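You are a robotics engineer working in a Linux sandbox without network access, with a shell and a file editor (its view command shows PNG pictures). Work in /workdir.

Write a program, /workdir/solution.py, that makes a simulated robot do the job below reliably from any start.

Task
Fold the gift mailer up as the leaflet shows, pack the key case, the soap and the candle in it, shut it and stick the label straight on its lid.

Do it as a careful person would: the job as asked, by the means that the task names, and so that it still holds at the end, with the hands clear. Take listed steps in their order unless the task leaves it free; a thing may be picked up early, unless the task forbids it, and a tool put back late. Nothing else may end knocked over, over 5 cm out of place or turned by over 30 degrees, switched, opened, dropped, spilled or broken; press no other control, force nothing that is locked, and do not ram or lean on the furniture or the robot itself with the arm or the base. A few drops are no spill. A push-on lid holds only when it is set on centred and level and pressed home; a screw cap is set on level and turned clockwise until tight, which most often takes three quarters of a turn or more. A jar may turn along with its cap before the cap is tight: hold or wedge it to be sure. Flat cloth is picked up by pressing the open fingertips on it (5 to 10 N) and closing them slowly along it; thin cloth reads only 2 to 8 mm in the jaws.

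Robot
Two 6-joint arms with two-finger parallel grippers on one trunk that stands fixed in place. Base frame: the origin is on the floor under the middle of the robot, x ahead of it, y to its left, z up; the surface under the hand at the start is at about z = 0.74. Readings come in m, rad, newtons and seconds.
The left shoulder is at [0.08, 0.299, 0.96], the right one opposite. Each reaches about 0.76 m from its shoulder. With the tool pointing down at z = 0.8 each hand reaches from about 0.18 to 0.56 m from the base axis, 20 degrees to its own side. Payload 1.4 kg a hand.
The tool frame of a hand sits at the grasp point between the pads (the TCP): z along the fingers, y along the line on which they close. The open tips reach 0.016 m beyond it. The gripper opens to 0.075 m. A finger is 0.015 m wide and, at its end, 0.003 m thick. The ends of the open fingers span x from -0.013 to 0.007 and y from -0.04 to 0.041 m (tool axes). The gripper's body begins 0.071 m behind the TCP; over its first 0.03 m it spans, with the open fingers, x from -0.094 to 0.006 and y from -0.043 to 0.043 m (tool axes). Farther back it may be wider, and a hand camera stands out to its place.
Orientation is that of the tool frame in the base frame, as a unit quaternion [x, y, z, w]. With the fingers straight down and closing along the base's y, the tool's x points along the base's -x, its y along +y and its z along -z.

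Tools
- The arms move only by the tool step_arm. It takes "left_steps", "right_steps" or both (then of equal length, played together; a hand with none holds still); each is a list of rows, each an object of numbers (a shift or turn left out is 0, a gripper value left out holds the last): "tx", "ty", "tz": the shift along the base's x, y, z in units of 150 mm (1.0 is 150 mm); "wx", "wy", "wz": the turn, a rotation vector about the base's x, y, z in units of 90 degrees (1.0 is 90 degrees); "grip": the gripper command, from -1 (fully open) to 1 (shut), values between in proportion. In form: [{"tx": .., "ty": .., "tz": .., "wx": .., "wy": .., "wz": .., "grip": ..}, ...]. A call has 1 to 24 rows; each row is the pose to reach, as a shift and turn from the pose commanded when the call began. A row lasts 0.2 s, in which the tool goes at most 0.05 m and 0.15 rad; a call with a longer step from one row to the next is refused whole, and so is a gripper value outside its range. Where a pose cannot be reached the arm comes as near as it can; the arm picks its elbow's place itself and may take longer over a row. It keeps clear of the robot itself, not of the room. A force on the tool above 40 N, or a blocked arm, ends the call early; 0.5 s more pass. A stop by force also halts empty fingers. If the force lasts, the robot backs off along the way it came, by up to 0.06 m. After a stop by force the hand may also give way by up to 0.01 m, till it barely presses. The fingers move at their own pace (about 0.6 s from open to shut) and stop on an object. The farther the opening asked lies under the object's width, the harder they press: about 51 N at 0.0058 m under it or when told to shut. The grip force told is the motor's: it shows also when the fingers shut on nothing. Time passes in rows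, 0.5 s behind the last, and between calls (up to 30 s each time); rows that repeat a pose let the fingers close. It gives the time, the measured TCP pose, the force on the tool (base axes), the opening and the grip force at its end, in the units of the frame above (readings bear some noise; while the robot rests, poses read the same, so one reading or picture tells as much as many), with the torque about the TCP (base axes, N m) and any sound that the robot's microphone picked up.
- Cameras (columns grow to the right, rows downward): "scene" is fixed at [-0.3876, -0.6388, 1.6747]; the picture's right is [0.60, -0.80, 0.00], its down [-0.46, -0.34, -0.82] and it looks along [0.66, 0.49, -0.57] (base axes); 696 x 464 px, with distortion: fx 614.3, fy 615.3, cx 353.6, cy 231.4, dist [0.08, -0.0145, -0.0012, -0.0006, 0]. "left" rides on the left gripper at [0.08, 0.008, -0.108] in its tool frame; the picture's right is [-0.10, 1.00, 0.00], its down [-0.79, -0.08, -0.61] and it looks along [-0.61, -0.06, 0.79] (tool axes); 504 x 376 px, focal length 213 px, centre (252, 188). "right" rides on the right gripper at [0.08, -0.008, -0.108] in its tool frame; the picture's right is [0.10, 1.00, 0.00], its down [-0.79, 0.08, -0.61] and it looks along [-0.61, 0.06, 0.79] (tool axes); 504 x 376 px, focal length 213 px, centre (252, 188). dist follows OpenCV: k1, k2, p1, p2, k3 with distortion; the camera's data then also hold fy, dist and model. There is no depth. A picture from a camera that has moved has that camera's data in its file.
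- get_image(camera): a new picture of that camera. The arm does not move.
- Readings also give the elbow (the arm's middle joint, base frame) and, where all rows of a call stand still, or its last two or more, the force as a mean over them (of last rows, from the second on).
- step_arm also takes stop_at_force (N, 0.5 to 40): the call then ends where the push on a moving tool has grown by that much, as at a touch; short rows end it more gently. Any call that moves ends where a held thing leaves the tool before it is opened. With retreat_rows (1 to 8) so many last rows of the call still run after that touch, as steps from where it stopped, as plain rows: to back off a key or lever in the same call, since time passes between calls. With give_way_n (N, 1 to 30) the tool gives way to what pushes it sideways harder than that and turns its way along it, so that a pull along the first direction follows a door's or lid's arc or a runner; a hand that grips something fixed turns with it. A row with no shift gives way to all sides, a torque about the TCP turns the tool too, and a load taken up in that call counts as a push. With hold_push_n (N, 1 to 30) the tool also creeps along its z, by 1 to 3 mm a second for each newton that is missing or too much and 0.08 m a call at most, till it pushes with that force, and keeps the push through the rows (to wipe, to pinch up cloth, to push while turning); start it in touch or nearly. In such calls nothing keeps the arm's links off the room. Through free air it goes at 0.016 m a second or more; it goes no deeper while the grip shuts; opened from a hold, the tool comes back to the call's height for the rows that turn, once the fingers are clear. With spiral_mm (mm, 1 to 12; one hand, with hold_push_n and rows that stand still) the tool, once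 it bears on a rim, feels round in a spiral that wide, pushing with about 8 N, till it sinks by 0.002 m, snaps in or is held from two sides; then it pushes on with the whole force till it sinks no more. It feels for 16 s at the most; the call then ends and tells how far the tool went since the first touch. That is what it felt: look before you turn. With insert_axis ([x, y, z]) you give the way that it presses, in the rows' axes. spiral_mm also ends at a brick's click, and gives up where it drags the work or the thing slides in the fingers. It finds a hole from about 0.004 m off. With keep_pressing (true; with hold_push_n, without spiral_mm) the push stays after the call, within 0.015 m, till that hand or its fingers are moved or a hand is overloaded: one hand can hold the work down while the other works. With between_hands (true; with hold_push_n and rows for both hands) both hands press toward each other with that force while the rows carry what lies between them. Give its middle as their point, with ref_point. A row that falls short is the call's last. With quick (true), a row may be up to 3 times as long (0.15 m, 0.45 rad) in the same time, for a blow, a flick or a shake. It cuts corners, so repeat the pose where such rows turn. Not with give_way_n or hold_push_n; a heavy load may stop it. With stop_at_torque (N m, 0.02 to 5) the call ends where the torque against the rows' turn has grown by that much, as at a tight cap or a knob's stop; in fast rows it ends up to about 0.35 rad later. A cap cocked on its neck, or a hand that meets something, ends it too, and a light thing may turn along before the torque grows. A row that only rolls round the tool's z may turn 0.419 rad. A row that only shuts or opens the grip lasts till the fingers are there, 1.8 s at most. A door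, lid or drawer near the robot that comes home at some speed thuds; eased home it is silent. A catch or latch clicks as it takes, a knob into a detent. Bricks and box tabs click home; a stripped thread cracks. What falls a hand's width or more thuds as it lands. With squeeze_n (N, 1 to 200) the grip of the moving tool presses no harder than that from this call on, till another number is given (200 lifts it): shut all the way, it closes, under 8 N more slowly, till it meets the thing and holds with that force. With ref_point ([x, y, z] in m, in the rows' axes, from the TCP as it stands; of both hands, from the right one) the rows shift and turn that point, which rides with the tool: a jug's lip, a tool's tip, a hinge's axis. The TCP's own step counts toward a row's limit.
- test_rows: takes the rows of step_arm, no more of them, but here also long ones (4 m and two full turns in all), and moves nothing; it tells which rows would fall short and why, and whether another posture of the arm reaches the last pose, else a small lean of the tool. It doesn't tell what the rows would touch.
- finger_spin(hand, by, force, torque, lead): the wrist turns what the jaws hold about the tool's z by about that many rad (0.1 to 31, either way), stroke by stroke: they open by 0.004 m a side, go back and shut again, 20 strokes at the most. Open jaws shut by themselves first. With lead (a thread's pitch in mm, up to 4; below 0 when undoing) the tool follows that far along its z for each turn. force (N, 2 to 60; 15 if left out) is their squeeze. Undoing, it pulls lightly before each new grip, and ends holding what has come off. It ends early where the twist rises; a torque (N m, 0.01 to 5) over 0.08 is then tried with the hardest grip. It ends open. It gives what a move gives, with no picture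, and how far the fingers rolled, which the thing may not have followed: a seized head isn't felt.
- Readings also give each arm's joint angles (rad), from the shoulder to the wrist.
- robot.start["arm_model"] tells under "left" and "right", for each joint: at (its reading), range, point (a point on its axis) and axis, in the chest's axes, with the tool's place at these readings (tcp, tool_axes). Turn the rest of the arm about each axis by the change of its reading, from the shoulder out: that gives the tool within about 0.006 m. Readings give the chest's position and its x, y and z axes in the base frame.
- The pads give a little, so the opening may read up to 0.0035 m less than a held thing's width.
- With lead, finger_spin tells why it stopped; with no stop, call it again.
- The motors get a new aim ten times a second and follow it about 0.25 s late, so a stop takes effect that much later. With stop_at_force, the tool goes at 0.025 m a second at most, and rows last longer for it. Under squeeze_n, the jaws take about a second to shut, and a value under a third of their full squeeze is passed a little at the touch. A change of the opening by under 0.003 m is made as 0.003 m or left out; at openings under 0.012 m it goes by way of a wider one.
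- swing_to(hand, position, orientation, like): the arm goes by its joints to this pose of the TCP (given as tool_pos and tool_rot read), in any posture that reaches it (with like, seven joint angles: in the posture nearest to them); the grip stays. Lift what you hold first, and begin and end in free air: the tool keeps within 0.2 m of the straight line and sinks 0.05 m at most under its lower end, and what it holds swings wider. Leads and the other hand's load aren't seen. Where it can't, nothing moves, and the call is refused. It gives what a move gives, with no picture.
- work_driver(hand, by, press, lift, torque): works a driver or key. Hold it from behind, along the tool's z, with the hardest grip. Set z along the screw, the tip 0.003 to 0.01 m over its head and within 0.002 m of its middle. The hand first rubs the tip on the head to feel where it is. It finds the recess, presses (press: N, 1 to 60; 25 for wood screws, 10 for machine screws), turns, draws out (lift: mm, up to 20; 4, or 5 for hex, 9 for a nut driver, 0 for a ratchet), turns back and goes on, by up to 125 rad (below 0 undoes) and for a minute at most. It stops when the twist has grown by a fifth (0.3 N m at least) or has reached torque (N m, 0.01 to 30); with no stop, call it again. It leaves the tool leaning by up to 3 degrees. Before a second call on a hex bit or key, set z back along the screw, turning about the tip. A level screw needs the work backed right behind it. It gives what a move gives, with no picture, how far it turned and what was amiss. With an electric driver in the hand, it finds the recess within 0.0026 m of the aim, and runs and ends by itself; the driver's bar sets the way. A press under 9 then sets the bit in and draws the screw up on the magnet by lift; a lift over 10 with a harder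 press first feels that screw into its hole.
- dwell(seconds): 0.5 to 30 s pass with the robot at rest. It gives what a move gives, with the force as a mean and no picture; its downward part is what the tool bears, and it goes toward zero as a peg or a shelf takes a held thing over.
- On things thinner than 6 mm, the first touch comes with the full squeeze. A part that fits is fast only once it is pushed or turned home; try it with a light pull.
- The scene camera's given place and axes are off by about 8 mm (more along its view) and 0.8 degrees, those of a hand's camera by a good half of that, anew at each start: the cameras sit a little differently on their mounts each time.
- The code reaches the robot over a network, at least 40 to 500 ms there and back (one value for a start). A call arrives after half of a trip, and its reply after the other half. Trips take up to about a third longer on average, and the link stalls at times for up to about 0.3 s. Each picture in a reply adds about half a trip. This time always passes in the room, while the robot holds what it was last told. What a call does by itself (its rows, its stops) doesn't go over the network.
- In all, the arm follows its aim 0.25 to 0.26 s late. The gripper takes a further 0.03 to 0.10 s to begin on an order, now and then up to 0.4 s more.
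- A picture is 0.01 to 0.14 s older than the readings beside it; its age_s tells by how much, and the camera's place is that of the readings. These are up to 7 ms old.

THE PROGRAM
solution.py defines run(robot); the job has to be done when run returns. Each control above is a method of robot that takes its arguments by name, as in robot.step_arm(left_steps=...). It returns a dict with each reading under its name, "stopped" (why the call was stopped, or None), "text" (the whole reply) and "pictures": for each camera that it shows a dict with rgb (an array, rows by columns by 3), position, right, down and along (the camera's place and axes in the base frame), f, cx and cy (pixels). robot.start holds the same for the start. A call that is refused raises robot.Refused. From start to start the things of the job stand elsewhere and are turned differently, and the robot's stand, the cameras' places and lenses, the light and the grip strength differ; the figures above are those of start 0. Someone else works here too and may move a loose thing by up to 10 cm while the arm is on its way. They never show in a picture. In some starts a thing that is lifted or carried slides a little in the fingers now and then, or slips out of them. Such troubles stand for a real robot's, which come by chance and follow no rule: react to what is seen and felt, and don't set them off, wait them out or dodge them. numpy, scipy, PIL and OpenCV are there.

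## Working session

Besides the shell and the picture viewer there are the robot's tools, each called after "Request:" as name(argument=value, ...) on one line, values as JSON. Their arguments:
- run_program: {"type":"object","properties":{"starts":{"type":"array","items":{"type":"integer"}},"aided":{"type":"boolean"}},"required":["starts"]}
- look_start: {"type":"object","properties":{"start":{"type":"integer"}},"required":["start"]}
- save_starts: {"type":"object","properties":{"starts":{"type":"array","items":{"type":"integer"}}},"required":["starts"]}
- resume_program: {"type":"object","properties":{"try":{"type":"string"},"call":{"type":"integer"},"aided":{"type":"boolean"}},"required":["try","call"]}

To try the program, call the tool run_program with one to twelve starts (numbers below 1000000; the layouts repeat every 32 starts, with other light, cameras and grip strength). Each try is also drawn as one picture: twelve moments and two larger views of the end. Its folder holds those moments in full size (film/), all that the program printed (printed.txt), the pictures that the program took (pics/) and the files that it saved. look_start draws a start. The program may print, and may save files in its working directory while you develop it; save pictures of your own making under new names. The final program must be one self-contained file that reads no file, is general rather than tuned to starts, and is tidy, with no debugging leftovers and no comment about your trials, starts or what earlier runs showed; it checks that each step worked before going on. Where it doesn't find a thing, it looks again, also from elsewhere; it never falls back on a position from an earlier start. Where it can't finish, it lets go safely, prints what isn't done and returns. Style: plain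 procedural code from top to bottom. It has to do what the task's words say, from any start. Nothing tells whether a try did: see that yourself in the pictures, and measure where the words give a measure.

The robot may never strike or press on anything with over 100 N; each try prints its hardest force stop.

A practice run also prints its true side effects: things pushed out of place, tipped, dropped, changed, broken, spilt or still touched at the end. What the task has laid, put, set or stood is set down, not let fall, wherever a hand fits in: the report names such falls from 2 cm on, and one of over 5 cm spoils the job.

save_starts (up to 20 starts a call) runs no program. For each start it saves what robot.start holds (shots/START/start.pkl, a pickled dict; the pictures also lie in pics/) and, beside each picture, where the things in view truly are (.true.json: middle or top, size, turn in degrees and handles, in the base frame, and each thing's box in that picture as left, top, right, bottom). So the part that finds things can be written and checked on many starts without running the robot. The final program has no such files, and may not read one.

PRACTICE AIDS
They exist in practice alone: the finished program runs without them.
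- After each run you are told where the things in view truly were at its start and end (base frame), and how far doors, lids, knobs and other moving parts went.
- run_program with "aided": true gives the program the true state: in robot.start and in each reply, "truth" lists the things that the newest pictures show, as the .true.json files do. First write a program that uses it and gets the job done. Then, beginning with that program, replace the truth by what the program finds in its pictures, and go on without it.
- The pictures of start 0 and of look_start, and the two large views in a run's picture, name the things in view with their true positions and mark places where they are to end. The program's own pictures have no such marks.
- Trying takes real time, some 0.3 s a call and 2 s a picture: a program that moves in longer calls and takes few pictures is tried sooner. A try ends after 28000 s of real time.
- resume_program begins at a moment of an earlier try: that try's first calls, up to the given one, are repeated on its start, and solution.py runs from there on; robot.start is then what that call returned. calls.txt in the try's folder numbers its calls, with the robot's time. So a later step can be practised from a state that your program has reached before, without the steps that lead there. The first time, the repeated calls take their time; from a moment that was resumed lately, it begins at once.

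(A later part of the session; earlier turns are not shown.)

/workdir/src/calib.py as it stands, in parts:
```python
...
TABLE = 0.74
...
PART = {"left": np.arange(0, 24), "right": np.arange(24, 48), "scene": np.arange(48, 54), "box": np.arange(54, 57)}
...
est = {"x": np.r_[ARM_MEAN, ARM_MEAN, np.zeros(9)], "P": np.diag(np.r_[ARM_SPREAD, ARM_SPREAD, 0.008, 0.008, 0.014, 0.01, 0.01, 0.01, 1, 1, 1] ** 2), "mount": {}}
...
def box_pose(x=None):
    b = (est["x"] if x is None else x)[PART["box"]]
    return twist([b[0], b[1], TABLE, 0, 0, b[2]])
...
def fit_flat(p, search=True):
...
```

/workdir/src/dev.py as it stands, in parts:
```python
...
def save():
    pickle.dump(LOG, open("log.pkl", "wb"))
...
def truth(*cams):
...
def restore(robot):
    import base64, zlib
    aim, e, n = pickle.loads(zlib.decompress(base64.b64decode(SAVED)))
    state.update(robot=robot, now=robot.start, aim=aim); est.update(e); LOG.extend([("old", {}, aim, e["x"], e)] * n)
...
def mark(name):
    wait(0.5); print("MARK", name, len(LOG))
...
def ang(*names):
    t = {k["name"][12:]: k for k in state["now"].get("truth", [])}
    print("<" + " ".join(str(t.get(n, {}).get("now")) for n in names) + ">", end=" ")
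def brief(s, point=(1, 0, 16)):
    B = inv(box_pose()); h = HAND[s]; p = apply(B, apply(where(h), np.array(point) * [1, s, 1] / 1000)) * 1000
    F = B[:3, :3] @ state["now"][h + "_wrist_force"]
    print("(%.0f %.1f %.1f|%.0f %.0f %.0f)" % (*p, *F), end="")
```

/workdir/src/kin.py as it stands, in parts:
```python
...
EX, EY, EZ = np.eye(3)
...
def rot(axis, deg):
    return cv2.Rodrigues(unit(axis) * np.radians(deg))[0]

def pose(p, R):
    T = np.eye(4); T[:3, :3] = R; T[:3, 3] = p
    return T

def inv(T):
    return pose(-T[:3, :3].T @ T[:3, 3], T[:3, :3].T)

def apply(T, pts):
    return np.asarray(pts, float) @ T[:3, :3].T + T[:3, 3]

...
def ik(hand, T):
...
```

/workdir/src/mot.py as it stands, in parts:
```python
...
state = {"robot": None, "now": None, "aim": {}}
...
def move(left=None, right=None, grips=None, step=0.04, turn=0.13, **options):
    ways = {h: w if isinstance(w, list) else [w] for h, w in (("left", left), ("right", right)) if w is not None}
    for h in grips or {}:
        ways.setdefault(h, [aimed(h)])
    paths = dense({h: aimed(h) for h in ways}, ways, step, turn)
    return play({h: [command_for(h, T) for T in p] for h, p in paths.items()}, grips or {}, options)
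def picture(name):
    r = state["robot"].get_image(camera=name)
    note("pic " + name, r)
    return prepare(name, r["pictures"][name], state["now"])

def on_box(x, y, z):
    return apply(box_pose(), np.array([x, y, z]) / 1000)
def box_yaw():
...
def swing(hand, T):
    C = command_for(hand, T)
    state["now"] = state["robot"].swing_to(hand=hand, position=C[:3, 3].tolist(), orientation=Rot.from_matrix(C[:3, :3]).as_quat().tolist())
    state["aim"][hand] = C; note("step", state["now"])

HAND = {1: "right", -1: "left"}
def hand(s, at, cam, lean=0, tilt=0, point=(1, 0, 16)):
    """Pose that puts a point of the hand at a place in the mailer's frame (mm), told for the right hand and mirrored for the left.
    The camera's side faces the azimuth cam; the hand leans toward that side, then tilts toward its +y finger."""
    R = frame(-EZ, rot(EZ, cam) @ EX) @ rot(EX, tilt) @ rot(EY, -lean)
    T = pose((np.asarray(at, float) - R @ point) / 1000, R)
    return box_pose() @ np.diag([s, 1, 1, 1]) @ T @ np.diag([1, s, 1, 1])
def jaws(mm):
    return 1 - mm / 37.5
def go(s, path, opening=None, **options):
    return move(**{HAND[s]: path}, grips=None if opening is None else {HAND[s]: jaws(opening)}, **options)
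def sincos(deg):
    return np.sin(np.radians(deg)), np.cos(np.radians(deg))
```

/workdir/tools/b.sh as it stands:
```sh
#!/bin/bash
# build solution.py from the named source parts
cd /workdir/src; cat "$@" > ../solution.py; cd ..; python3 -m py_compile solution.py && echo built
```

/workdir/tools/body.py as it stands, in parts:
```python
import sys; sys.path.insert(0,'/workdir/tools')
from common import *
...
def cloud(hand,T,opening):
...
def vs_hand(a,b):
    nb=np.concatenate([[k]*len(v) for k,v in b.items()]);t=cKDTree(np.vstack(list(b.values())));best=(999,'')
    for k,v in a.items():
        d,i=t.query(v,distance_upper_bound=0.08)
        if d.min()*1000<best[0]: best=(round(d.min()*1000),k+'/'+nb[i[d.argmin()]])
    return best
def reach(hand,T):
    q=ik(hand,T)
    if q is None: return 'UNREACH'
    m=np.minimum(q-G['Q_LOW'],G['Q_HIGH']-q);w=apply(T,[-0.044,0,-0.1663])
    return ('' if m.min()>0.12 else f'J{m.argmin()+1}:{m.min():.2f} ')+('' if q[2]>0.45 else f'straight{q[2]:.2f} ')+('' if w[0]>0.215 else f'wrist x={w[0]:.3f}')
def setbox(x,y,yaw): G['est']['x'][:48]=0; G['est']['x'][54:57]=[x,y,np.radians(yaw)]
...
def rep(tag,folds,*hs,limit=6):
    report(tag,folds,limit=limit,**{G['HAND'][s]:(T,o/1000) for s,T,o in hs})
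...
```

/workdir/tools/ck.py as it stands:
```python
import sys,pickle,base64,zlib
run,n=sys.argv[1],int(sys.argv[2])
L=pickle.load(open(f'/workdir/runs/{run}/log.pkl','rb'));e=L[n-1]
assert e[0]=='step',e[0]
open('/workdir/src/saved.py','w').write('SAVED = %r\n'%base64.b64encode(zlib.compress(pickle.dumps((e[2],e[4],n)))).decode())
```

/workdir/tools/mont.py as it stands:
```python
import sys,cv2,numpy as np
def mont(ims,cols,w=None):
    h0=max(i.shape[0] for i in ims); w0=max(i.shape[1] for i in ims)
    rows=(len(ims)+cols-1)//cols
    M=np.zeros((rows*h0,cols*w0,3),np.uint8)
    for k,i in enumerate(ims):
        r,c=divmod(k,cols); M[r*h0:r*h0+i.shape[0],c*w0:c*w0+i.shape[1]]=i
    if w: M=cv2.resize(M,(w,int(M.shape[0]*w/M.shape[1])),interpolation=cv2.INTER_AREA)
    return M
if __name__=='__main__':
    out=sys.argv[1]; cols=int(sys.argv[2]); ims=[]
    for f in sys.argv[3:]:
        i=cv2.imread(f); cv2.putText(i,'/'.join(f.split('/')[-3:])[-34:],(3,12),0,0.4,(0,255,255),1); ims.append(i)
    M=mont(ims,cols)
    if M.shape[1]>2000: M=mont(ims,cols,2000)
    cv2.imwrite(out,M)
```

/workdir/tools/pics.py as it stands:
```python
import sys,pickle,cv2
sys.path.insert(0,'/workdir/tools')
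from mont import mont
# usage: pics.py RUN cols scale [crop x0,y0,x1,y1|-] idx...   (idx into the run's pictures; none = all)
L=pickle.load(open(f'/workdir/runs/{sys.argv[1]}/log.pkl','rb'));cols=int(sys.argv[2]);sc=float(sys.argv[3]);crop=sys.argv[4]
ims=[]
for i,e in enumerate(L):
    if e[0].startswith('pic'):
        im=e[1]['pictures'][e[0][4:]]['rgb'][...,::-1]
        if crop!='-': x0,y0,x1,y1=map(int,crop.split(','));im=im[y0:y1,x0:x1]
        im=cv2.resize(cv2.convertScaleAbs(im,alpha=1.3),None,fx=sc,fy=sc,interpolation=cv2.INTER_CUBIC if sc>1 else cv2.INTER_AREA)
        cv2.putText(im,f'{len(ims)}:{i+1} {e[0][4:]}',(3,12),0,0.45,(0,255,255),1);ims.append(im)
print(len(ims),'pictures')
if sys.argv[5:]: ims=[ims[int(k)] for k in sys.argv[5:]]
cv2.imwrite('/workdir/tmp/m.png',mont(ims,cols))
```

View /workdir/tmp/m.png

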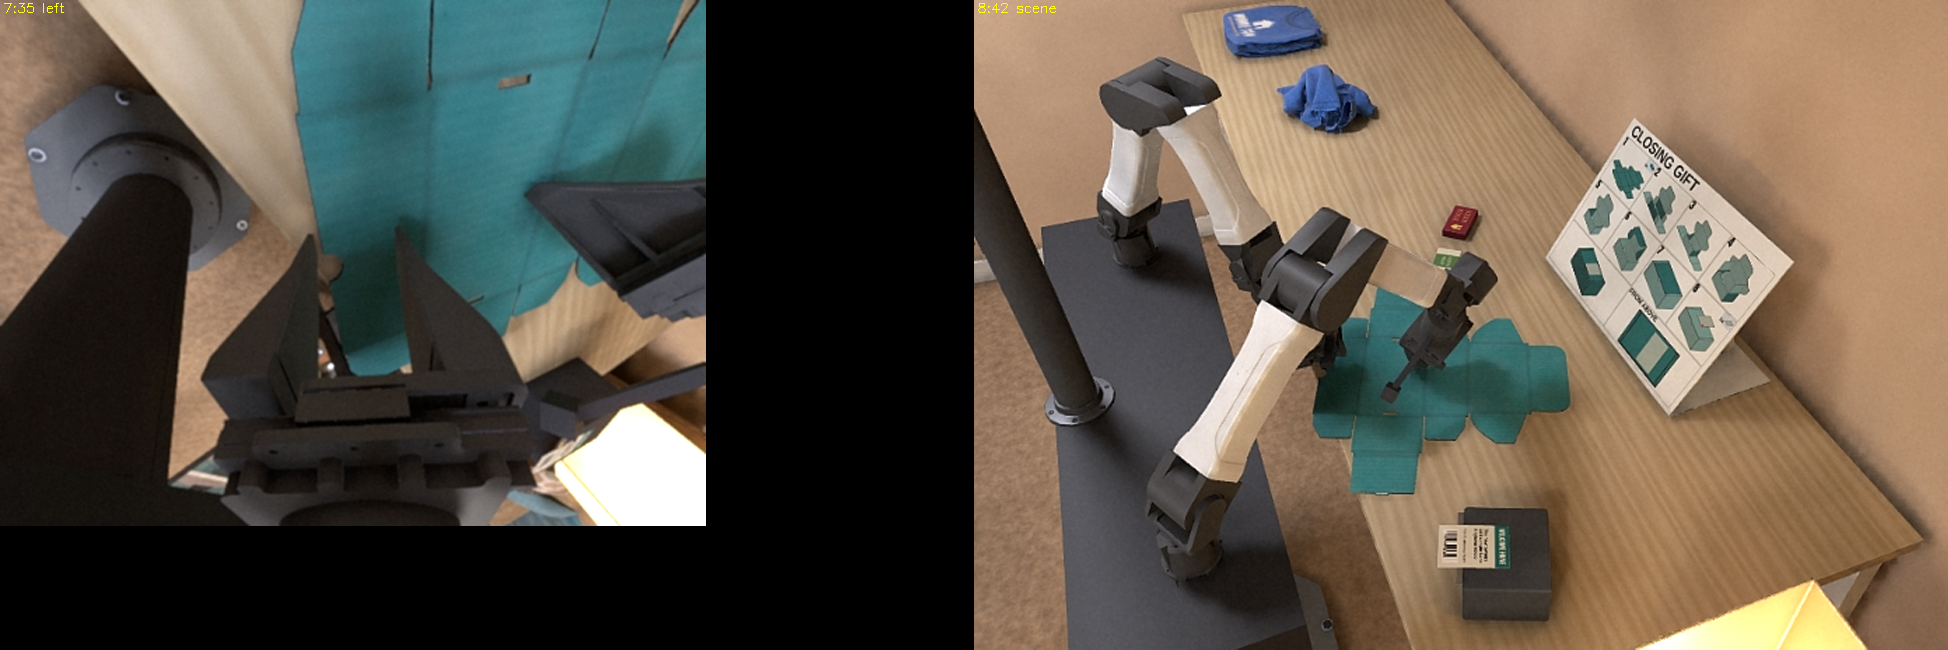

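```bash
cd /workdir; cat > src/p1.py <<'E'
def run(robot):
  try:
    restore(robot)
    s = -1
    pad = (1, 20, 16)
    pin = lambda z: hand(-s, (-15, 30, z), -30, 20, -23)
    go(s, hand(s, (45, -127, 15), 0, 0, 22, pad)); fit_flat(picture(HAND[s]))
    for tilt, push, z in ((18, 12, -0.5), (18, 12, -0.5), (25, 12, -0.5), (15, 30, -6)):
        S = lambda y, z: hand(s, (45, y, z), 0, 0, tilt, pad)
        go(-s, pin(z)); brief(-s)
        swing(HAND[s], S(-126, 15)); go(s, S(-126, 0), step=0.005)
        print(tilt, push, end=" ")
        go(s, S(-120 + push, 0), step=0.001, hold_push_n=1); brief(s, pad); ang("front wall")
        go(s, S(-120 + push, 4), step=0.004); brief(s, pad); ang("front wall")
        go(s, S(-120 + push, 12), step=0.004); brief(s, pad); ang("front wall")
        go(s, [S(-128, 10), S(-128, 20)]); ang("front wall"); print()
  finally: save()
E
tools/b.sh kin.py calib.py box.py mot.py dev.py saved.py p1.py
```

```text
built
```

Request:
resume_program(try="022_start20", call=32, aided=true)

```text
start 20: the program ran to its end; ended at 110 s after 31 calls; force stops 0; side effects: gift box is still touched; picture: runs/024_start20/film.png
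truly, at the start (base frame, m): gift mailer middle [0.398, -0.003, 0.741], turned -112.0 degrees; key case middle [0.644, 0.333, 0.748], turned 51.0 degrees; gift mailer inside top [0.402, -0.004, 0.743], turned -112.0 degrees; soap middle [0.573, 0.223, 0.748], turned -123.0 degrees; candle middle [0.351, 0.306, 0.749], turned -173.0 degrees; label middle [0.383, -0.386, 0.815], turned -112.0 degrees; gift mailer right outer wall middle [0.352, -0.116, 0.741], turned to -0.0 degrees (shut 90.0, open 0.0); gift mailer right wall top middle [0.337, -0.152, 0.741], turned to -0.0 degrees (shut 90.0, open 0.0); gift mailer right front ear middle [0.279, -0.07, 0.741], turned to -0.0 degrees (shut 90.0, open 0.0); gift mailer right inner wall middle [0.323, -0.186, 0.741], turned to -0.0 degrees (shut 90.0, open 0.0); gift mailer right back ear middle [0.436, -0.134, 0.741], turned to 0.0 degrees (shut 90.0, open 0.0); gift mailer front wall middle [0.319, 0.03, 0.741], turned to 0.0 degrees (shut 90.0, open 0.0); gift mailer back wall middle [0.478, -0.035, 0.741], turned to -0.0 degrees (shut 90.0, open 0.0); gift mailer left front ear middle [0.361, 0.129, 0.741], turned to -0.0 degrees (shut 90.0, open 0.0); gift mailer right lid wing middle [0.517, -0.162, 0.741], turned to 0.0 degrees (shut 90.0, open 0.0); gift mailer left inner wall middle [0.473, 0.18, 0.741], turned to -0.0 degrees (shut 90.0, open 0.0)
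truly, at the end (base frame, m): gift mailer middle [0.402, 0.001, 0.741], turned -114.0 degrees; key case middle [0.644, 0.333, 0.748], turned 51.0 degrees; gift mailer inside top [0.406, -0.001, 0.743], turned -114.0 degrees; soap middle [0.573, 0.223, 0.748], turned -123.0 degrees; candle middle [0.351, 0.306, 0.749], turned -173.0 degrees; label middle [0.383, -0.386, 0.815], turned -112.0 degrees; gift mailer back wall middle [0.481, -0.034, 0.742], turned to 0.0 degrees (shut 90.0, open 0.0); gift mailer front wall middle [0.323, 0.035, 0.741], turned to -0.0 degrees (shut 90.0, open 0.0); gift mailer left front ear middle [0.367, 0.133, 0.741], turned to 0.0 degrees (shut 90.0, open 0.0); gift mailer left back ear middle [0.522, 0.065, 0.742], turned to 0.0 degrees (shut 90.0, open 0.0); gift mailer left outer wall middle [0.451, 0.113, 0.741], turned to 0.0 degrees (shut 90.0, open 0.0); gift mailer right back ear middle [0.436, -0.132, 0.742], turned to 0.0 degrees (shut 90.0, open 0.0); gift mailer right outer wall middle [0.353, -0.112, 0.742], turned to 0.1 degrees (shut 90.0, open 0.0); gift mailer lid middle [0.558, -0.068, 0.742], turned to 0.0 degrees (shut 90.0, open 0.0); gift mailer right front ear middle [0.281, -0.064, 0.742], turned to 0.0 degrees (shut 90.0, open 0.0); gift mailer left wall top middle [0.466, 0.148, 0.742], turned to -0.0 degrees (shut 90.0, open 0.0)
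truly, parts that move: gift mailer right outer wall turns from 90 (shut) to 0 (open) degrees: -0 at the start, -0 to 0.1 on the way, 0.1 at the end; gift mailer right wall top turns from 90 (shut) to 0 (open) degrees: -0 at the start, -0 to -0 on the way, -0 at the end; gift mailer right front ear turns from 90 (shut) to 0 (open) degrees: -0 at the start, -0 to -0 on the way, 0 at the end; gift mailer right inner wall turns from 90 (shut) to 0 (open) degrees: -0 at the start, -0 to -0 on the way, -0 at the end; gift mailer right back ear turns from 90 (shut) to 0 (open) degrees: 0 at the start, 0 to 0 on the way, 0 at the end; gift mailer front wall turns from 90 (shut) to 0 (open) degrees: 0 at the start, 0 to 8.1 on the way, -0 at the end; gift mailer back wall turns from 90 (shut) to 0 (open) degrees: -0 at the start, -0 to -0 on the way, 0 at the end; gift mailer left front ear turns from 90 (shut) to 0 (open) degrees: -0 at the start, -0 to -0 on the way, 0 at the end
(-16 28.0 5.2|4 -1 7)18 12 (-46 -118.9 0.6|1 -5 3)<-0.0> (-47 -118.3 2.5|-0 -2 -2)<1.0> (-45 -112.6 11.8|1 1 -2)<1.0> <1.0> 
(-17 28.4 4.9|4 -0 8)18 12 (-46 -118.6 0.7|0 -5 4)<0.9> (-47 -117.8 2.5|1 -2 -2)<1.8> (-46 -114.5 11.0|1 -0 -1)<0.3> <0.3> 
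(-17 28.8 5.2|3 0 7)25 12 (-46 -117.9 0.8|-0 -5 3)<0.2> (-46 -117.8 3.3|1 -1 -2)<1.2> (-44 -111.4 13.7|1 -0 -2)<1.1> <1.1> 
(-17 28.7 3.7|6 1 14)15 30 (-49 -115.2 1.0|-1 -8 2)<0.5> (-49 -115.0 2.9|-0 -5 -3)<1.9> (-49 -114.4 10.4|-1 -4 -3)<8.1> <-0.0>
```

```bash
cd /workdir; cat > src/p1.py <<'E'
def run(robot):
  try:
    restore(robot)
    s = -1
    pad = (1, 20, 16)
    pin = lambda z: hand(-s, (-30, 25, z), -30, 20, -23)
    def arc(a, r): si, co = sincos(a); return (35, -51.5 - r * co, r * si)
    S = lambda p: hand(s, p, 0, 0, 22, pad)
    go(-s, [pin(15), pin(5)]); go(s, S((35, -127, 15))); fit_flat(picture(HAND[s]))
    go(-s, pin(-8), step=0.005); brief(-s)
    go(s, S((35, -126, 0)), step=0.005)
    go(s, S((35, -90, 0)), step=0.0015, hold_push_n=1); brief(s, pad); brief(-s); print()
    for y, z in ((-88, 8), (-86, 16), (-84, 24), (-82, 32), (-76, 40), (-72, 45)):
        go(s, S((35, y, z)), step=0.004); brief(s, pad); ang("front wall")
    print(); truth("scene", HAND[s])
    G = lambda a, lean=0: hand(s, arc(a, 49), 0, lean, 90 - a)
    swing(HAND[s], S((35, -72, 45))); ang("front wall")
    go(s, G(62), 0); brief(s); print(state["now"][HAND[s] + "_opening"]); ang("front wall")
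    go(-s, [pin(30), hand(-s, (150, 0, 150), -30, 20, -23)])
    for a in (80, 95, 107, 90):
        go(s, G(a), turn=0.07); brief(s); ang("front wall"); print(state["now"][HAND[s] + "_moment"])
    truth(HAND[-s], "scene")
    go(s, G(90), 20); truth(HAND[-s], "scene")
  finally: save()
E
tools/b.sh kin.py calib.py box.py mot.py dev.py saved.py p1.py
```

```text
built
```

Request:
resume_program(try="022_start20", call=32, aided=true)

```text
start 20: the program ran to its end; ended at 92 s after 27 calls; force stops 0; side effects: none; picture: runs/025_start20/film.png
truly, at the start (base frame, m): gift mailer middle [0.398, -0.003, 0.741], turned -112.0 degrees; key case middle [0.644, 0.333, 0.748], turned 51.0 degrees; gift mailer inside top [0.402, -0.004, 0.743], turned -112.0 degrees; soap middle [0.573, 0.223, 0.748], turned -123.0 degrees; candle middle [0.351, 0.306, 0.749], turned -173.0 degrees; label middle [0.383, -0.386, 0.815], turned -112.0 degrees; gift mailer right outer wall middle [0.352, -0.116, 0.741], turned to -0.0 degrees (shut 90.0, open 0.0); gift mailer right wall top middle [0.337, -0.152, 0.741], turned to -0.0 degrees (shut 90.0, open 0.0); gift mailer right front ear middle [0.279, -0.07, 0.741], turned to -0.0 degrees (shut 90.0, open 0.0); gift mailer right inner wall middle [0.323, -0.186, 0.741], turned to -0.0 degrees (shut 90.0, open 0.0); gift mailer right back ear middle [0.436, -0.134, 0.741], turned to 0.0 degrees (shut 90.0, open 0.0); gift mailer front wall middle [0.319, 0.03, 0.741], turned to 0.0 degrees (shut 90.0, open 0.0); gift mailer back wall middle [0.478, -0.035, 0.741], turned to -0.0 degrees (shut 90.0, open 0.0); gift mailer left front ear middle [0.361, 0.129, 0.741], turned to -0.0 degrees (shut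 90.0, open 0.0); gift mailer right lid wing middle [0.517, -0.162, 0.741], turned to 0.0 degrees (shut 90.0, open 0.0); gift mailer left inner wall middle [0.473, 0.18, 0.741], turned to -0.0 degrees (shut 90.0, open 0.0)
truly, at the end (base frame, m): gift mailer middle [0.402, 0.001, 0.741], turned -113.0 degrees; key case middle [0.644, 0.333, 0.748], turned 51.0 degrees; gift mailer inside top [0.406, 0.0, 0.743], turned -113.0 degrees; soap middle [0.573, 0.223, 0.748], turned -123.0 degrees; label middle [0.383, -0.386, 0.815], turned -112.0 degrees; gift mailer front wall middle [0.323, 0.035, 0.741], turned to 0.0 degrees (shut 90.0, open 0.0); gift mailer left front ear middle [0.366, 0.133, 0.742], turned to 0.0 degrees (shut 90.0, open 0.0); gift mailer left outer wall middle [0.45, 0.115, 0.742], turned to 0.0 degrees (shut 90.0, open 0.0); gift mailer right front ear middle [0.282, -0.065, 0.741], turned to -0.0 degrees (shut 90.0, open 0.0); gift mailer left wall top middle [0.465, 0.149, 0.742], turned to -0.0 degrees (shut 90.0, open 0.0); gift mailer back wall middle [0.481, -0.032, 0.742], turned to 0.0 degrees (shut 90.0, open 0.0); gift mailer right wall top middle [0.339, -0.147, 0.742], turned to -0.0 degrees (shut 90.0, open 0.0); gift mailer right inner wall middle [0.325, -0.181, 0.742], turned to -0.0 degrees (shut 90.0, open 0.0); gift mailer right outer wall middle [0.354, -0.112, 0.742], turned to 0.0 degrees (shut 90.0, open 0.0); gift mailer left back ear middle [0.522, 0.067, 0.742], turned to 0.0 degrees (shut 90.0, open 0.0); gift mailer left inner wall middle [0.479, 0.183, 0.742], turned to -0.0 degrees (shut 90.0, open 0.0)
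truly, parts that move: gift mailer right outer wall turns from 90 (shut) to 0 (open) degrees: -0 at the start, -0 to -0 on the way, 0 at the end; gift mailer right wall top turns from 90 (shut) to 0 (open) degrees: -0 at the start, -0 to -0 on the way, -0 at the end; gift mailer right front ear turns from 90 (shut) to 0 (open) degrees: -0 at the start, -0 to -0 on the way, -0 at the end; gift mailer right inner wall turns from 90 (shut) to 0 (open) degrees: -0 at the start, -0 to -0 on the way, -0 at the end; gift mailer right back ear turns from 90 (shut) to 0 (open) degrees: 0 at the start, 0 to 0 on the way, 0 at the end; gift mailer front wall turns from 90 (shut) to 0 (open) degrees: 0 at the start, 0 to 4.1 on the way, 0 at the end; gift mailer back wall turns from 90 (shut) to 0 (open) degrees: -0 at the start, -0 to -0 on the way, 0 at the end; gift mailer left front ear turns from 90 (shut) to 0 (open) degrees: -0 at the start, -0 to -0 on the way, 0 at the end
(-32 23.4 3.7|5 4 17)(-39 -116.6 1.3|-1 -7 1)(-33 24.3 3.7|4 2 14)
(-40 -115.8 7.1|-0 -6 -2)<4.1> (-37 -99.3 20.2|1 1 -2)<-0.0> (-34 -87.8 30.4|-2 -2 0)<-0.0> (-35 -85.7 38.8|1 2 -2)<0.0> (-35 -79.3 46.1|0 -1 -1)<0.0> (-35 -75.4 52.2|-1 -2 1)<0.0> 
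   truth [0.402, 0.001, 0.741] -113.0 0 {}
<0.0> (-35 -74.4 42.9|2 3 -2)0.0
<0.0> (-35 -60.0 49.0|-2 -4 1)<0.0> [-0.02, -0.04, 0.03]
(-36 -47.3 49.0|-1 -4 1)<0.0> [0.02, -0.05, 0.02]
(-35 -37.3 46.7|-2 -5 0)<0.0> [0.04, -0.05, -0.01]
(-35 -51.5 49.1|2 3 -1)<0.0> [-0.02, 0.06, -0.03]
   truth [0.402, 0.001, 0.741] -113.0 0 {}
   truth [0.402, 0.001, 0.741] -113.0 0 {}
```

```bash
cd /workdir
cat >> src/dev.py <<'E'
def flap(s):
    n = HAND[s]; t = {k["name"][12:]: k for k in state["now"].get("truth", [])}
    a = [t.get(n + k, {}).get("now", np.nan) for k in (" outer wall", " wall top", " inner wall")]
    print("<%.1f %.1f %.1f z=%.1f>" % (*a, np.sin(np.radians(np.cumsum(a))) @ [69, 6.8, 67.4]), end=" ")
E
cat > src/p1.py <<'E'
def run(robot):
  try:
    restore(robot); fit_flat(picture("right"))
    s = -1
    pad = (1, -20, 16)
    pin = lambda z: hand(-s, (0, 22, z), -60, 20, -15)
    move(right=pin(40), left=hand(s, (240, 22, 60), -90, 0, -22, pad), grips={"left": jaws(40)}); go(-s, pin(-1), step=0.01)
    fit_flat(picture("left"))
    for tilt, push, lift in ((22, 10, 5), (22, 10, 8), (30, 10, 5), (15, 10, 5), (22, 14, 4)):
        S = lambda x, z: hand(s, (x, 22, z), -90, 0, -tilt, pad)
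        swing(HAND[s], S(222, 15)); go(s, S(222, 0.5)); go(s, [S(222, 12), S(237, 12), S(237, 0)], step=0.005); flap(s)
        print(tilt, push, lift)
        go(s, S(231.5 - push, 0), step=0.001, hold_push_n=1); brief(s, pad)
        go(s, S(231.5 - push, lift), step=0.002); brief(s, pad); flap(s)
        go(s, S(240, lift), step=0.003); flap(s)
        go(s, S(237, 0), step=0.003)
        go(s, S(222, 0), step=0.001, hold_push_n=1); brief(s, pad); flap(s)
        go(s, S(222, 20), step=0.004); brief(s, pad); flap(s)
        go(s, [S(222, 2), S(240, 2), S(240, 20)], step=0.004); print()
  finally: save()
E
python3 tools/ck.py 013_start9 36; tools/b.sh kin.py calib.py box.py mot.py dev.py saved.py p1.py
```

```text
built
```

Request:
resume_program(try="013_start9", call=36, aided=true)

```text
start 9: the program ran to its end; ended at 163 s after 54 calls; force stops 0; side effects: gift box is still touched; picture: runs/026_start9/film.png
truly, at the start (base frame, m): gift mailer middle [0.353, 0.012, 0.741], turned -91.0 degrees; key case middle [0.653, 0.314, 0.748], turned 112.0 degrees; gift mailer inside top [0.357, 0.012, 0.743], turned -91.0 degrees; soap middle [0.425, 0.365, 0.748], turned 13.0 degrees; candle middle [0.485, 0.252, 0.749], turned -59.0 degrees; label middle [0.29, -0.354, 0.815], turned -105.0 degrees; label feeder middle [0.327, -0.364, 0.777], turned -105.0 degrees; gift mailer left inner wall middle [0.359, 0.21, 0.741], turned to -0.0 degrees (shut 90.0, open 0.0); gift mailer left wall top middle [0.358, 0.173, 0.741], turned to -0.0 degrees (shut 90.0, open 0.0); gift mailer left outer wall middle [0.357, 0.135, 0.741], turned to -0.0 degrees (shut 90.0, open 0.0); gift mailer left front ear middle [0.272, 0.122, 0.741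], turned to -0.0 degrees (shut 90.0, open 0.0); gift mailer left back ear middle [0.441, 0.118, 0.741], turned to 0.0 degrees (shut 90.0, open 0.0); gift mailer front wall middle [0.268, 0.014, 0.741], turned to 0.0 degrees (shut 90.0, open 0.0); gift mailer left lid wing middle [0.526, 0.11, 0.741], turned to 0.0 degrees (shut 90.0, open 0.0); gift mailer back wall middle [0.44, 0.01, 0.741], turned to -0.0 degrees (shut 90.0, open 0.0); gift mailer right inner wall middle [0.348, -0.186, 0.741], turned to -0.0 degrees (shut 90.0, open 0.0)
truly, at the end (base frame, m): gift mailer middle [0.358, 0.01, 0.741], turned -91.0 degrees; key case middle [0.653, 0.314, 0.748], turned 112.0 degrees; gift mailer inside top [0.362, 0.01, 0.743], turned -91.0 degrees; soap middle [0.425, 0.365, 0.748], turned 13.0 degrees; candle middle [0.485, 0.252, 0.749], turned -59.0 degrees; label middle [0.29, -0.354, 0.815], turned -105.0 degrees; gift mailer left inner wall middle [0.363, 0.208, 0.744], turned to 1.3 degrees (shut 90.0, open 0.0); gift mailer back wall middle [0.445, 0.008, 0.741], turned to 0.0 degrees (shut 90.0, open 0.0); gift mailer left wall top middle [0.362, 0.171, 0.742], turned to 1.2 degrees (shut 90.0, open 0.0); gift mailer front wall middle [0.273, 0.012, 0.742], turned to 0.1 degrees (shut 90.0, open 0.0); gift mailer left outer wall middle [0.361, 0.133, 0.742], turned to 0.3 degrees (shut 90.0, open 0.0); gift mailer right outer wall middle [0.356, -0.113, 0.742], turned to 0.0 degrees (shut 90.0, open 0.0); gift mailer right back ear middle [0.441, -0.099, 0.742], turned to 0.0 degrees (shut 90.0, open 0.0); gift mailer left back ear middle [0.445, 0.116, 0.742], turned to 0.0 degrees (shut 90.0, open 0.0); gift mailer right front ear middle [0.272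, -0.096, 0.742], turned to -0.0 degrees (shut 90.0, open 0.0); gift mailer lid middle [0.529, 0.006, 0.741], turned to -0.0 degrees (shut 90.0, open 0.0)
truly, parts that move: gift mailer left inner wall turns from 90 (shut) to 0 (open) degrees: -0 at the start, -0 to 3 on the way, 1.3 at the end; gift mailer left wall top turns from 90 (shut) to 0 (open) degrees: -0 at the start, -0.1 to 3.4 on the way, 1.2 at the end; gift mailer left outer wall turns from 90 (shut) to 0 (open) degrees: -0 at the start, -0 to 5.5 on the way, 0.3 at the end; gift mailer left front ear turns from 90 (shut) to 0 (open) degrees: -0 at the start, -0 to -0 on the way, 0 at the end; gift mailer left back ear turns from 90 (shut) to 0 (open) degrees: 0 at the start, 0 to 0 on the way, 0 at the end; gift mailer front wall turns from 90 (shut) to 0 (open) degrees: 0 at the start, 0 to 0.1 on the way, 0.1 at the end; gift mailer left lid wing turns from 90 (shut) to 0 (open) degrees: 0 at the start, 0 to 0 on the way, 0 at the end; gift mailer back wall turns from 90 (shut) to 0 (open) degrees: -0 at the start, -0 to -0 on the way, 0 at the end
<0.0 -0.0 0.0 z=0.0> 22 10 5
(-230 21.7 0.7|-3 -0 0)(-230 21.6 4.9|-4 0 -1)<1.4 0.2 0.1 z=3.9> <0.5 0.4 0.3 z=2.1> (-230 22.8 0.8|-4 1 -1)<0.4 0.4 0.3 z=1.9> (-229 22.8 19.9|-1 -0 -1)<5.5 3.2 2.8 z=21.1> 
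<0.0 -0.1 0.0 z=-0.1> 22 10 8
(-230 21.2 0.6|-4 2 0)(-230 21.1 7.8|-3 1 -1)<1.9 0.9 0.7 z=6.7> <0.3 0.9 0.7 z=2.7> (-230 21.8 0.5|-4 2 3)<0.2 0.9 0.7 z=2.5> (-229 21.9 18.8|-1 3 -2)<5.0 3.4 3.0 z=20.3> 
<0.0 -0.0 0.0 z=0.0> 30 10 5
(-231 22.1 1.1|-4 2 3)(-231 22.4 4.6|-4 2 -1)<1.1 0.1 0.0 z=2.9> <0.7 0.2 0.0 z=2.0> (-231 21.8 1.3|-4 2 1)<0.6 0.1 0.0 z=1.6> (-230 21.9 18.7|-1 -1 -2)<4.7 3.1 2.8 z=19.0> 
<0.0 -0.1 0.0 z=-0.1> 15 10 5
(-231 21.2 0.3|-3 1 2)(-231 21.3 3.7|-3 -1 -1)<1.2 -0.0 0.0 z=3.0> <0.7 0.4 0.3 z=2.6> (-231 20.7 -0.0|-3 -2 3)<0.6 0.4 0.3 z=2.4> (-230 20.9 17.7|-1 0 -1)<5.2 2.9 2.6 z=19.7> 
<0.0 -0.1 0.0 z=-0.1> 22 14 4
(-230 20.7 0.8|-6 1 0)(-231 20.8 2.6|-5 1 -1)<0.7 -0.1 0.0 z=1.6> <0.6 0.4 0.3 z=2.4> (-231 22.9 0.9|-4 -1 2)<0.4 0.4 0.3 z=1.9> (-230 22.6 19.5|-2 1 -2)<5.3 3.2 2.8 z=20.6>
```

```bash
cd /workdir; cat >> src/mot.py <<'E'
def about(point, axis, deg):
    R = rot(axis, deg); p = np.asarray(point, float)
    return pose(p - R @ p, R)
def place(x, y, yaw):
    return pose([x, y, TABLE], rot(EZ, yaw))
def assume(B):
    est["x"][PART["box"]] = [B[0, 3], B[1, 3], np.arctan2(B[1, 0], B[0, 0])]
E
cat > tmp/t.py <<'E'
import sys; sys.path.insert(0,'/workdir/tools')
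from body import *
about=G['about']
s=-1
for box in((.36,0,-90),(.46,0.03,-90),(.44,0.03,-80),(.44,0.0,-100)):
  setbox(*box);print(box)
  f={'left outer':8,'left top':13,'left inner':13}
  for l in(0,20):
    A=hand(s,(200.5,15,38.8),-90,l,-56)
    rep('grip',f,(s,A,2.6),(-s,hand(-s,(0,22,2),-60,20,-15),0))
    B=G['box_pose']();M=B@about([.231,.046,0],[-.596,.803,0],15)@inv(B)
    for tilt,lean in((45,0),(45,25),(52,30)):
        Bh=M@hand(-s,(28,-100,0),0,lean,tilt+10)
        print('  ',l,tilt,lean,reach('left',M@A),'|',reach('right',Bh),np.round(Bh[:3,3],3),vs_hand(cloud('left',M@A,.003),cloud('right',Bh,.05)))
E
python3 tmp/t.py
```

```text
(0.36, 0, -90)
grip: L[ f+/left inner=0 f-/left inner=0 tip+/left inner=0 tip-/left inner=0] R[ tip+/base=0 tip-/base=0] gap 999 
   0 45 0  | wrist x=0.134 [ 0.25 -0.04  0.82] (999, '')
   0 45 25  | wrist x=0.132 [ 0.25 -0.04  0.81] (999, '')
   0 52 30  | wrist x=0.120 [ 0.25 -0.04  0.81] (999, '')
grip: L[ f+/left inner=0 f-/left inner=0 tip+/left inner=0 tip-/left inner=0] R[ tip+/base=0 tip-/base=0] gap 999 
   20 45 0  | wrist x=0.134 [ 0.25 -0.04  0.82] (999, '')
   20 45 25  | wrist x=0.132 [ 0.25 -0.04  0.81] (999, '')
   20 52 30  | wrist x=0.120 [ 0.25 -0.04  0.81] (999, '')
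(0.46, 0.03, -90)
grip: L[ f+/left inner=0 f-/left inner=0 tip+/left inner=0 tip-/left inner=0] R[ tip+/base=0 tip-/base=0] gap 999 
   0 45 0 J4:0.03  |  [ 0.35 -0.01  0.82] (999, '')
   0 45 25 J4:0.03  |  [ 0.35 -0.01  0.81] (999, '')
   0 52 30 J4:0.03  |  [ 0.35 -0.01  0.81] (999, '')
grip: L[ f+/left inner=0 f-/left inner=0 tip+/left inner=0 tip-/left inner=0] R[ tip+/base=0 tip-/base=0] gap 999 
   20 45 0  |  [ 0.35 -0.01  0.82] (999, '')
   20 45 25  |  [ 0.35 -0.01  0.81] (999, '')
   20 52 30  |  [ 0.35 -0.01  0.81] (999, '')
(0.44, 0.03, -80)
grip: L[ f+/left inner=0 f-/left inner=0 tip+/left inner=0 tip-/left inner=0] R[ tip+/base=0 tip-/base=0] gap 999 
   0 45 0  |  [ 0.34 -0.02  0.82] (999, '')
   0 45 25  |  [ 0.34 -0.03  0.81] (999, '')
   0 52 30  |  [ 0.34 -0.03  0.81] (999, '')
grip: L[ f+/left inner=0 f-/left inner=0 tip+/left inner=0 tip-/left inner=0] R[ tip+/base=0 tip-/base=0] gap 999 
   20 45 0  |  [ 0.34 -0.02  0.82] (999, '')
   20 45 25  |  [ 0.34 -0.03  0.81] (999, '')
   20 52 30  |  [ 0.34 -0.03  0.81] (999, '')
(0.44, 0.0, -100)
grip: L[J4:0.08  f+/left inner=0 f-/left inner=0 tip+/left inner=0 tip-/left inner=0] R[ tip+/base=0 tip-/base=0] gap 999 
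   0 45 0 UNREACH |  [ 0.33 -0.02  0.82] (999, '')
   0 45 25 UNREACH | wrist x=0.199 [ 0.33 -0.02  0.81] (999, '')
   0 52 30 UNREACH | wrist x=0.185 [ 0.33 -0.02  0.81] (999, '')
grip: L[ f+/left inner=0 f-/left inner=0 tip+/left inner=0 tip-/left inner=0] R[ tip+/base=0 tip-/base=0] gap 999 
   20 45 0  |  [ 0.33 -0.02  0.82] (999, '')
   20 45 25  | wrist x=0.199 [ 0.33 -0.02  0.81] (999, '')
   20 52 30  | wrist x=0.185 [ 0.33 -0.02  0.81] (999, '')
```

```bash
cd /workdir; cat >> src/dev.py <<'E'
def base():
    t = {k["name"]: k for k in state["now"].get("truth", [])}; m = t.get("gift mailer", {})
    ab = lambda n: "".join(w[0] for w in n.split()[2:])
    print("[", m.get("centre"), m.get("yaw"), m.get("tilt"), " ".join("%s=%.0f" % (ab(n), k["now"]) for n, k in sorted(t.items()) if "now" in k and abs(k["now"]) > 1.5), "]")
E
cat > src/p1.py <<'E'
def run(robot):
  try:
    restore(robot); fit_flat(picture("right"))
    s = -1
    pad = (1, -12, 16)
    pin = lambda z: hand(-s, (0, 18, z), -60, 20, -15)
    S = lambda x, z, tilt=22, lean=0: hand(s, (x, 22, z), -90, lean, -tilt, pad)
    move(right=pin(40), left=S(240, 60), grips={"left": jaws(24)}); go(-s, pin(-1), step=0.01)
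    fit_flat(picture("left"))
    go(s, [S(237, 12), S(237, 0)], step=0.01)
    go(s, S(221, 0), step=0.001, hold_push_n=1)
    go(s, [S(221, 7), S(239, 7), S(237, 0)], step=0.003); flap(s)
    go(s, S(222, 0), step=0.001, hold_push_n=1)
    go(s, S(221, 20), step=0.004); flap(s)
    go(s, [S(216, 32, 45, 10), S(203, 38, 56, 20)], step=0.004); flap(s)
    A = hand(s, (200.5, 22, 38.8), -90, 20, -56)
    swing("left", S(203, 38, 56, 20)); flap(s)
    go(s, A, 0); flap(s); print(state["now"]["left_opening"], state["now"]["left_grip_force"])
    go(-s, [pin(30), hand(-s, (120, -60, 130), -60, 20, -15)]); picture("left"); truth("scene")
    B0 = box_pose(); B1 = place(0.455, 0.02, -88); A = B1 @ inv(B0) @ A
    go(s, A, step=0.015); assume(B1); picture("scene"); base(); mark("dragged")
    M = B1 @ about([.231, .046, 0], [-.596, .803, 0], 15) @ inv(B1)
    move(left=M @ A, right=M @ hand(-s, (28, -150, 25), 0, 20, 55), grips={"right": jaws(60)}, step=0.015); picture("scene"); base()
    print([t["centre"] for t in state["now"]["truth"] if t["name"] == "gift mailer front wall"], apply(M @ B1, [[0, 0, 0], [0, -0.086, 0]]) * 1000)
    picture("right"); picture("left")
  finally: save()
E
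tools/b.sh kin.py calib.py box.py mot.py dev.py saved.py p1.py
```

```text
built
```

Request:
resume_program(try="013_start9", call=36, aided=true)

```text
start 9: the program ran to its end; ended at 79 s after 22 calls; force stops 0; side effects: gift box left inner is still touched; picture: runs/027_start9/film.png
truly, at the start (base frame, m): gift mailer middle [0.353, 0.012, 0.741], turned -91.0 degrees; key case middle [0.653, 0.314, 0.748], turned 112.0 degrees; gift mailer inside top [0.357, 0.012, 0.743], turned -91.0 degrees; soap middle [0.425, 0.365, 0.748], turned 13.0 degrees; candle middle [0.485, 0.252, 0.749], turned -59.0 degrees; label middle [0.29, -0.354, 0.815], turned -105.0 degrees; label feeder middle [0.327, -0.364, 0.777], turned -105.0 degrees; gift mailer left inner wall middle [0.359, 0.21, 0.741], turned to -0.0 degrees (shut 90.0, open 0.0); gift mailer left wall top middle [0.358, 0.173, 0.741], turned to -0.0 degrees (shut 90.0, open 0.0); gift mailer left outer wall middle [0.357, 0.135, 0.741], turned to -0.0 degrees (shut 90.0, open 0.0); gift mailer left front ear middle [0.272, 0.122, 0.741], turned to -0.0 degrees (shut 90.0, open 0.0); gift mailer left back ear middle [0.441, 0.118, 0.741], turned to 0.0 degrees (shut 90.0, open 0.0); gift mailer front wall middle [0.268, 0.014, 0.741], turned to 0.0 degrees (shut 90.0, open 0.0); gift mailer left lid wing middle [0.526, 0.11, 0.741], turned to 0.0 degrees (shut 90.0, open 0.0); gift mailer back wall middle [0.44, 0.01, 0.741], turned to -0.0 degrees (shut 90.0, open 0.0); gift mailer right inner wall middle [0.348, -0.186, 0.741], turned to -0.0 degrees (shut 90.0, open 0.0)
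truly, at the end (base frame, m): gift mailer middle [0.449, 0.016, 0.794], turned -90.0 degrees; key case middle [0.653, 0.314, 0.748], turned 112.0 degrees; gift mailer inside top [0.453, 0.016, 0.795], turned -90.0 degrees; soap middle [0.425, 0.365, 0.748], turned 13.0 degrees; candle middle [0.485, 0.252, 0.749], turned -59.0 degrees; label middle [0.29, -0.354, 0.815], turned -105.0 degrees; gift mailer left inner wall middle [0.455, 0.196, 0.866], turned to 11.3 degrees (shut 90.0, open 0.0); gift mailer left wall top middle [0.451, 0.169, 0.841], turned to 11.3 degrees (shut 90.0, open 0.0); gift mailer front wall middle [0.364, 0.013, 0.808], turned to 0.1 degrees (shut 90.0, open 0.0); gift mailer left outer wall middle [0.45, 0.134, 0.826], turned to 10.1 degrees (shut 90.0, open 0.0); gift mailer right front ear middle [0.365, -0.092, 0.785], turned to 0.0 degrees (shut 90.0, open 0.0); gift mailer left back ear middle [0.532, 0.124, 0.804], turned to 0.0 degrees (shut 90.0, open 0.0); gift mailer left front ear middle [0.366, 0.118, 0.831], turned to 0.0 degrees (shut 90.0, open 0.0); gift mailer right outer wall middle [0.449, -0.104, 0.769], turned to 1.3 degrees (shut 90.0, open 0.0); gift mailer left lid wing middle [0.617, 0.121, 0.791], turned to 0.0 degrees (shut 90.0, open 0.0); gift mailer right wall top middle [0.449, -0.141, 0.762], turned to 0.5 degrees (shut 90.0, open 0.0)
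truly, parts that move: gift mailer left inner wall turns from 90 (shut) to 0 (open) degrees: -0 at the start, -0 to 13.4 on the way, 11.3 at the end; gift mailer left wall top turns from 90 (shut) to 0 (open) degrees: -0 at the start, -0 to 13.6 on the way, 11.3 at the end; gift mailer left outer wall turns from 90 (shut) to 0 (open) degrees: -0 at the start, -0 to 12.6 on the way, 10.1 at the end; gift mailer left front ear turns from 90 (shut) to 0 (open) degrees: -0 at the start, -0 to -0 on the way, 0 at the end; gift mailer left back ear turns from 90 (shut) to 0 (open) degrees: 0 at the start, 0 to 0 on the way, 0 at the end; gift mailer front wall turns from 90 (shut) to 0 (open) degrees: 0 at the start, 0 to 0.1 on the way, 0.1 at the end; gift mailer left lid wing turns from 90 (shut) to 0 (open) degrees: 0 at the start, 0 to 0 on the way, 0 at the end; gift mailer back wall turns from 90 (shut) to 0 (open) degrees: -0 at the start, -0 to -0 on the way, 0 at the end
<0.5 0.7 0.5 z=2.7> <4.5 4.3 3.9 z=21.3> <12.6 7.6 7.0 z=48.2> <12.4 7.8 7.1 z=48.1> <7.5 13.6 13.4 z=49.6> 0.002 58.2
   truth [0.358, 0.009, 0.742] -91.0 0 {'liw': 13.1, 'low': 8.1, 'lwt': 13.0}
[ [0.444, 0.019, 0.742] -89.0 1 liw=12 low=8 lwt=12 ]
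MARK dragged 54
[ [0.449, 0.016, 0.794] -90.0 16 liw=11 low=10 lwt=11 ]
[[0.364, 0.013, 0.808]] [[459.5  14.3 795.1]
 [374.7  10.  808.4]]
```

```bash
cd /workdir; cat > tools/m.sh <<'E'
#!/bin/bash
# montage of the last run's pictures: m.sh cols scale [idx...]
cd /workdir; r=$(ls runs | tail -1); c=$1; s=$2; shift 2; python3 tools/pics.py $r $c $s - "$@"
E
chmod +x tools/m.sh; tools/m.sh 3 0.8 2 3 5 6 7
```

```text
8 pictures
```

View /workdir/tmp/m.png

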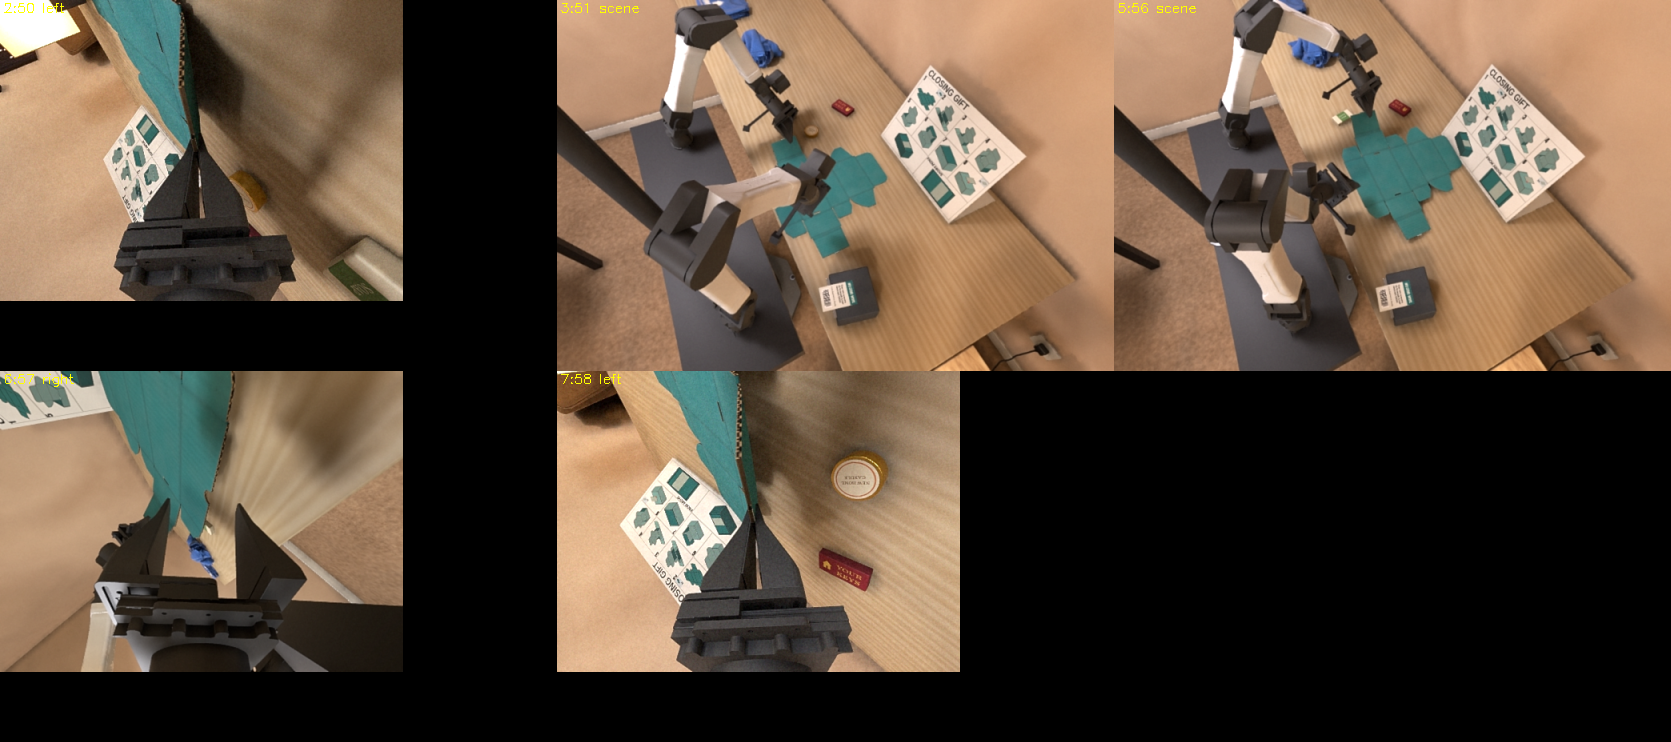

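```bash
cd /workdir
cat >> tools/body.py <<'E'
def slack(h,T):
    q=ik(h,T)
    if q is None: return -1
    w=apply(T,[-0.044,0,-0.1663])
    return min(np.minimum(q-G['Q_LOW'],G['Q_HIGH']-q).min(),(q[2]-0.35),(w[0]-0.205)*8)
about,HAND=G['about'],G['HAND']
E
cat > tmp/t.py <<'E'
import sys; sys.path.insert(0,'/workdir/tools')
from body import *
import itertools
s=1
def held(B,beta,f,cam,lean,X):
    G['assume'](B);T=hand(s,(X,-100.5,1.4),cam,lean,90 if cam==0 else -90)
    return B@about([0,.0515,.0014],[-1,0,0],beta)@about([0,-.0515,.0014],[-1,0,0],f)@inv(B)@T
for f in(10,30):
 for cam,lean in((0,0),(0,25),(0,45),(180,-25),(180,-45)):
  print('f',f,'cam',cam,'lean',lean)
  for yaw in(-130,-110,-90,-70):
    row=[]
    for xc in(.32,.35,.38,.41):
      for yc in(0,0.06):
        B=G['place'](xc,yc,yaw)
        row.append(min(slack('right',held(B,b,ff,cam,lean,35)) for b,ff in((0,60),(30,30),(70,f),(105,f),(0,107))))
    if max(row)>0.05: print('   ',yaw,np.round(row,2))
E
python3 tmp/t.py
```

```text
f 10 cam 0 lean 0
f 10 cam 0 lean 25
    -130 [-0.48 -0.48 -0.24 -0.24  0.    0.    0.24  0.24]
f 10 cam 0 lean 45
    -110 [-0.62 -0.62 -0.38 -0.38 -0.14 -0.14  0.1   0.1 ]
f 10 cam 180 lean -25
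f 10 cam 180 lean -45
f 30 cam 0 lean 0
f 30 cam 0 lean 25
    -130 [-0.48 -0.48 -0.24 -0.24  0.    0.    0.07  0.17]
f 30 cam 0 lean 45
f 30 cam 180 lean -25
f 30 cam 180 lean -45
```

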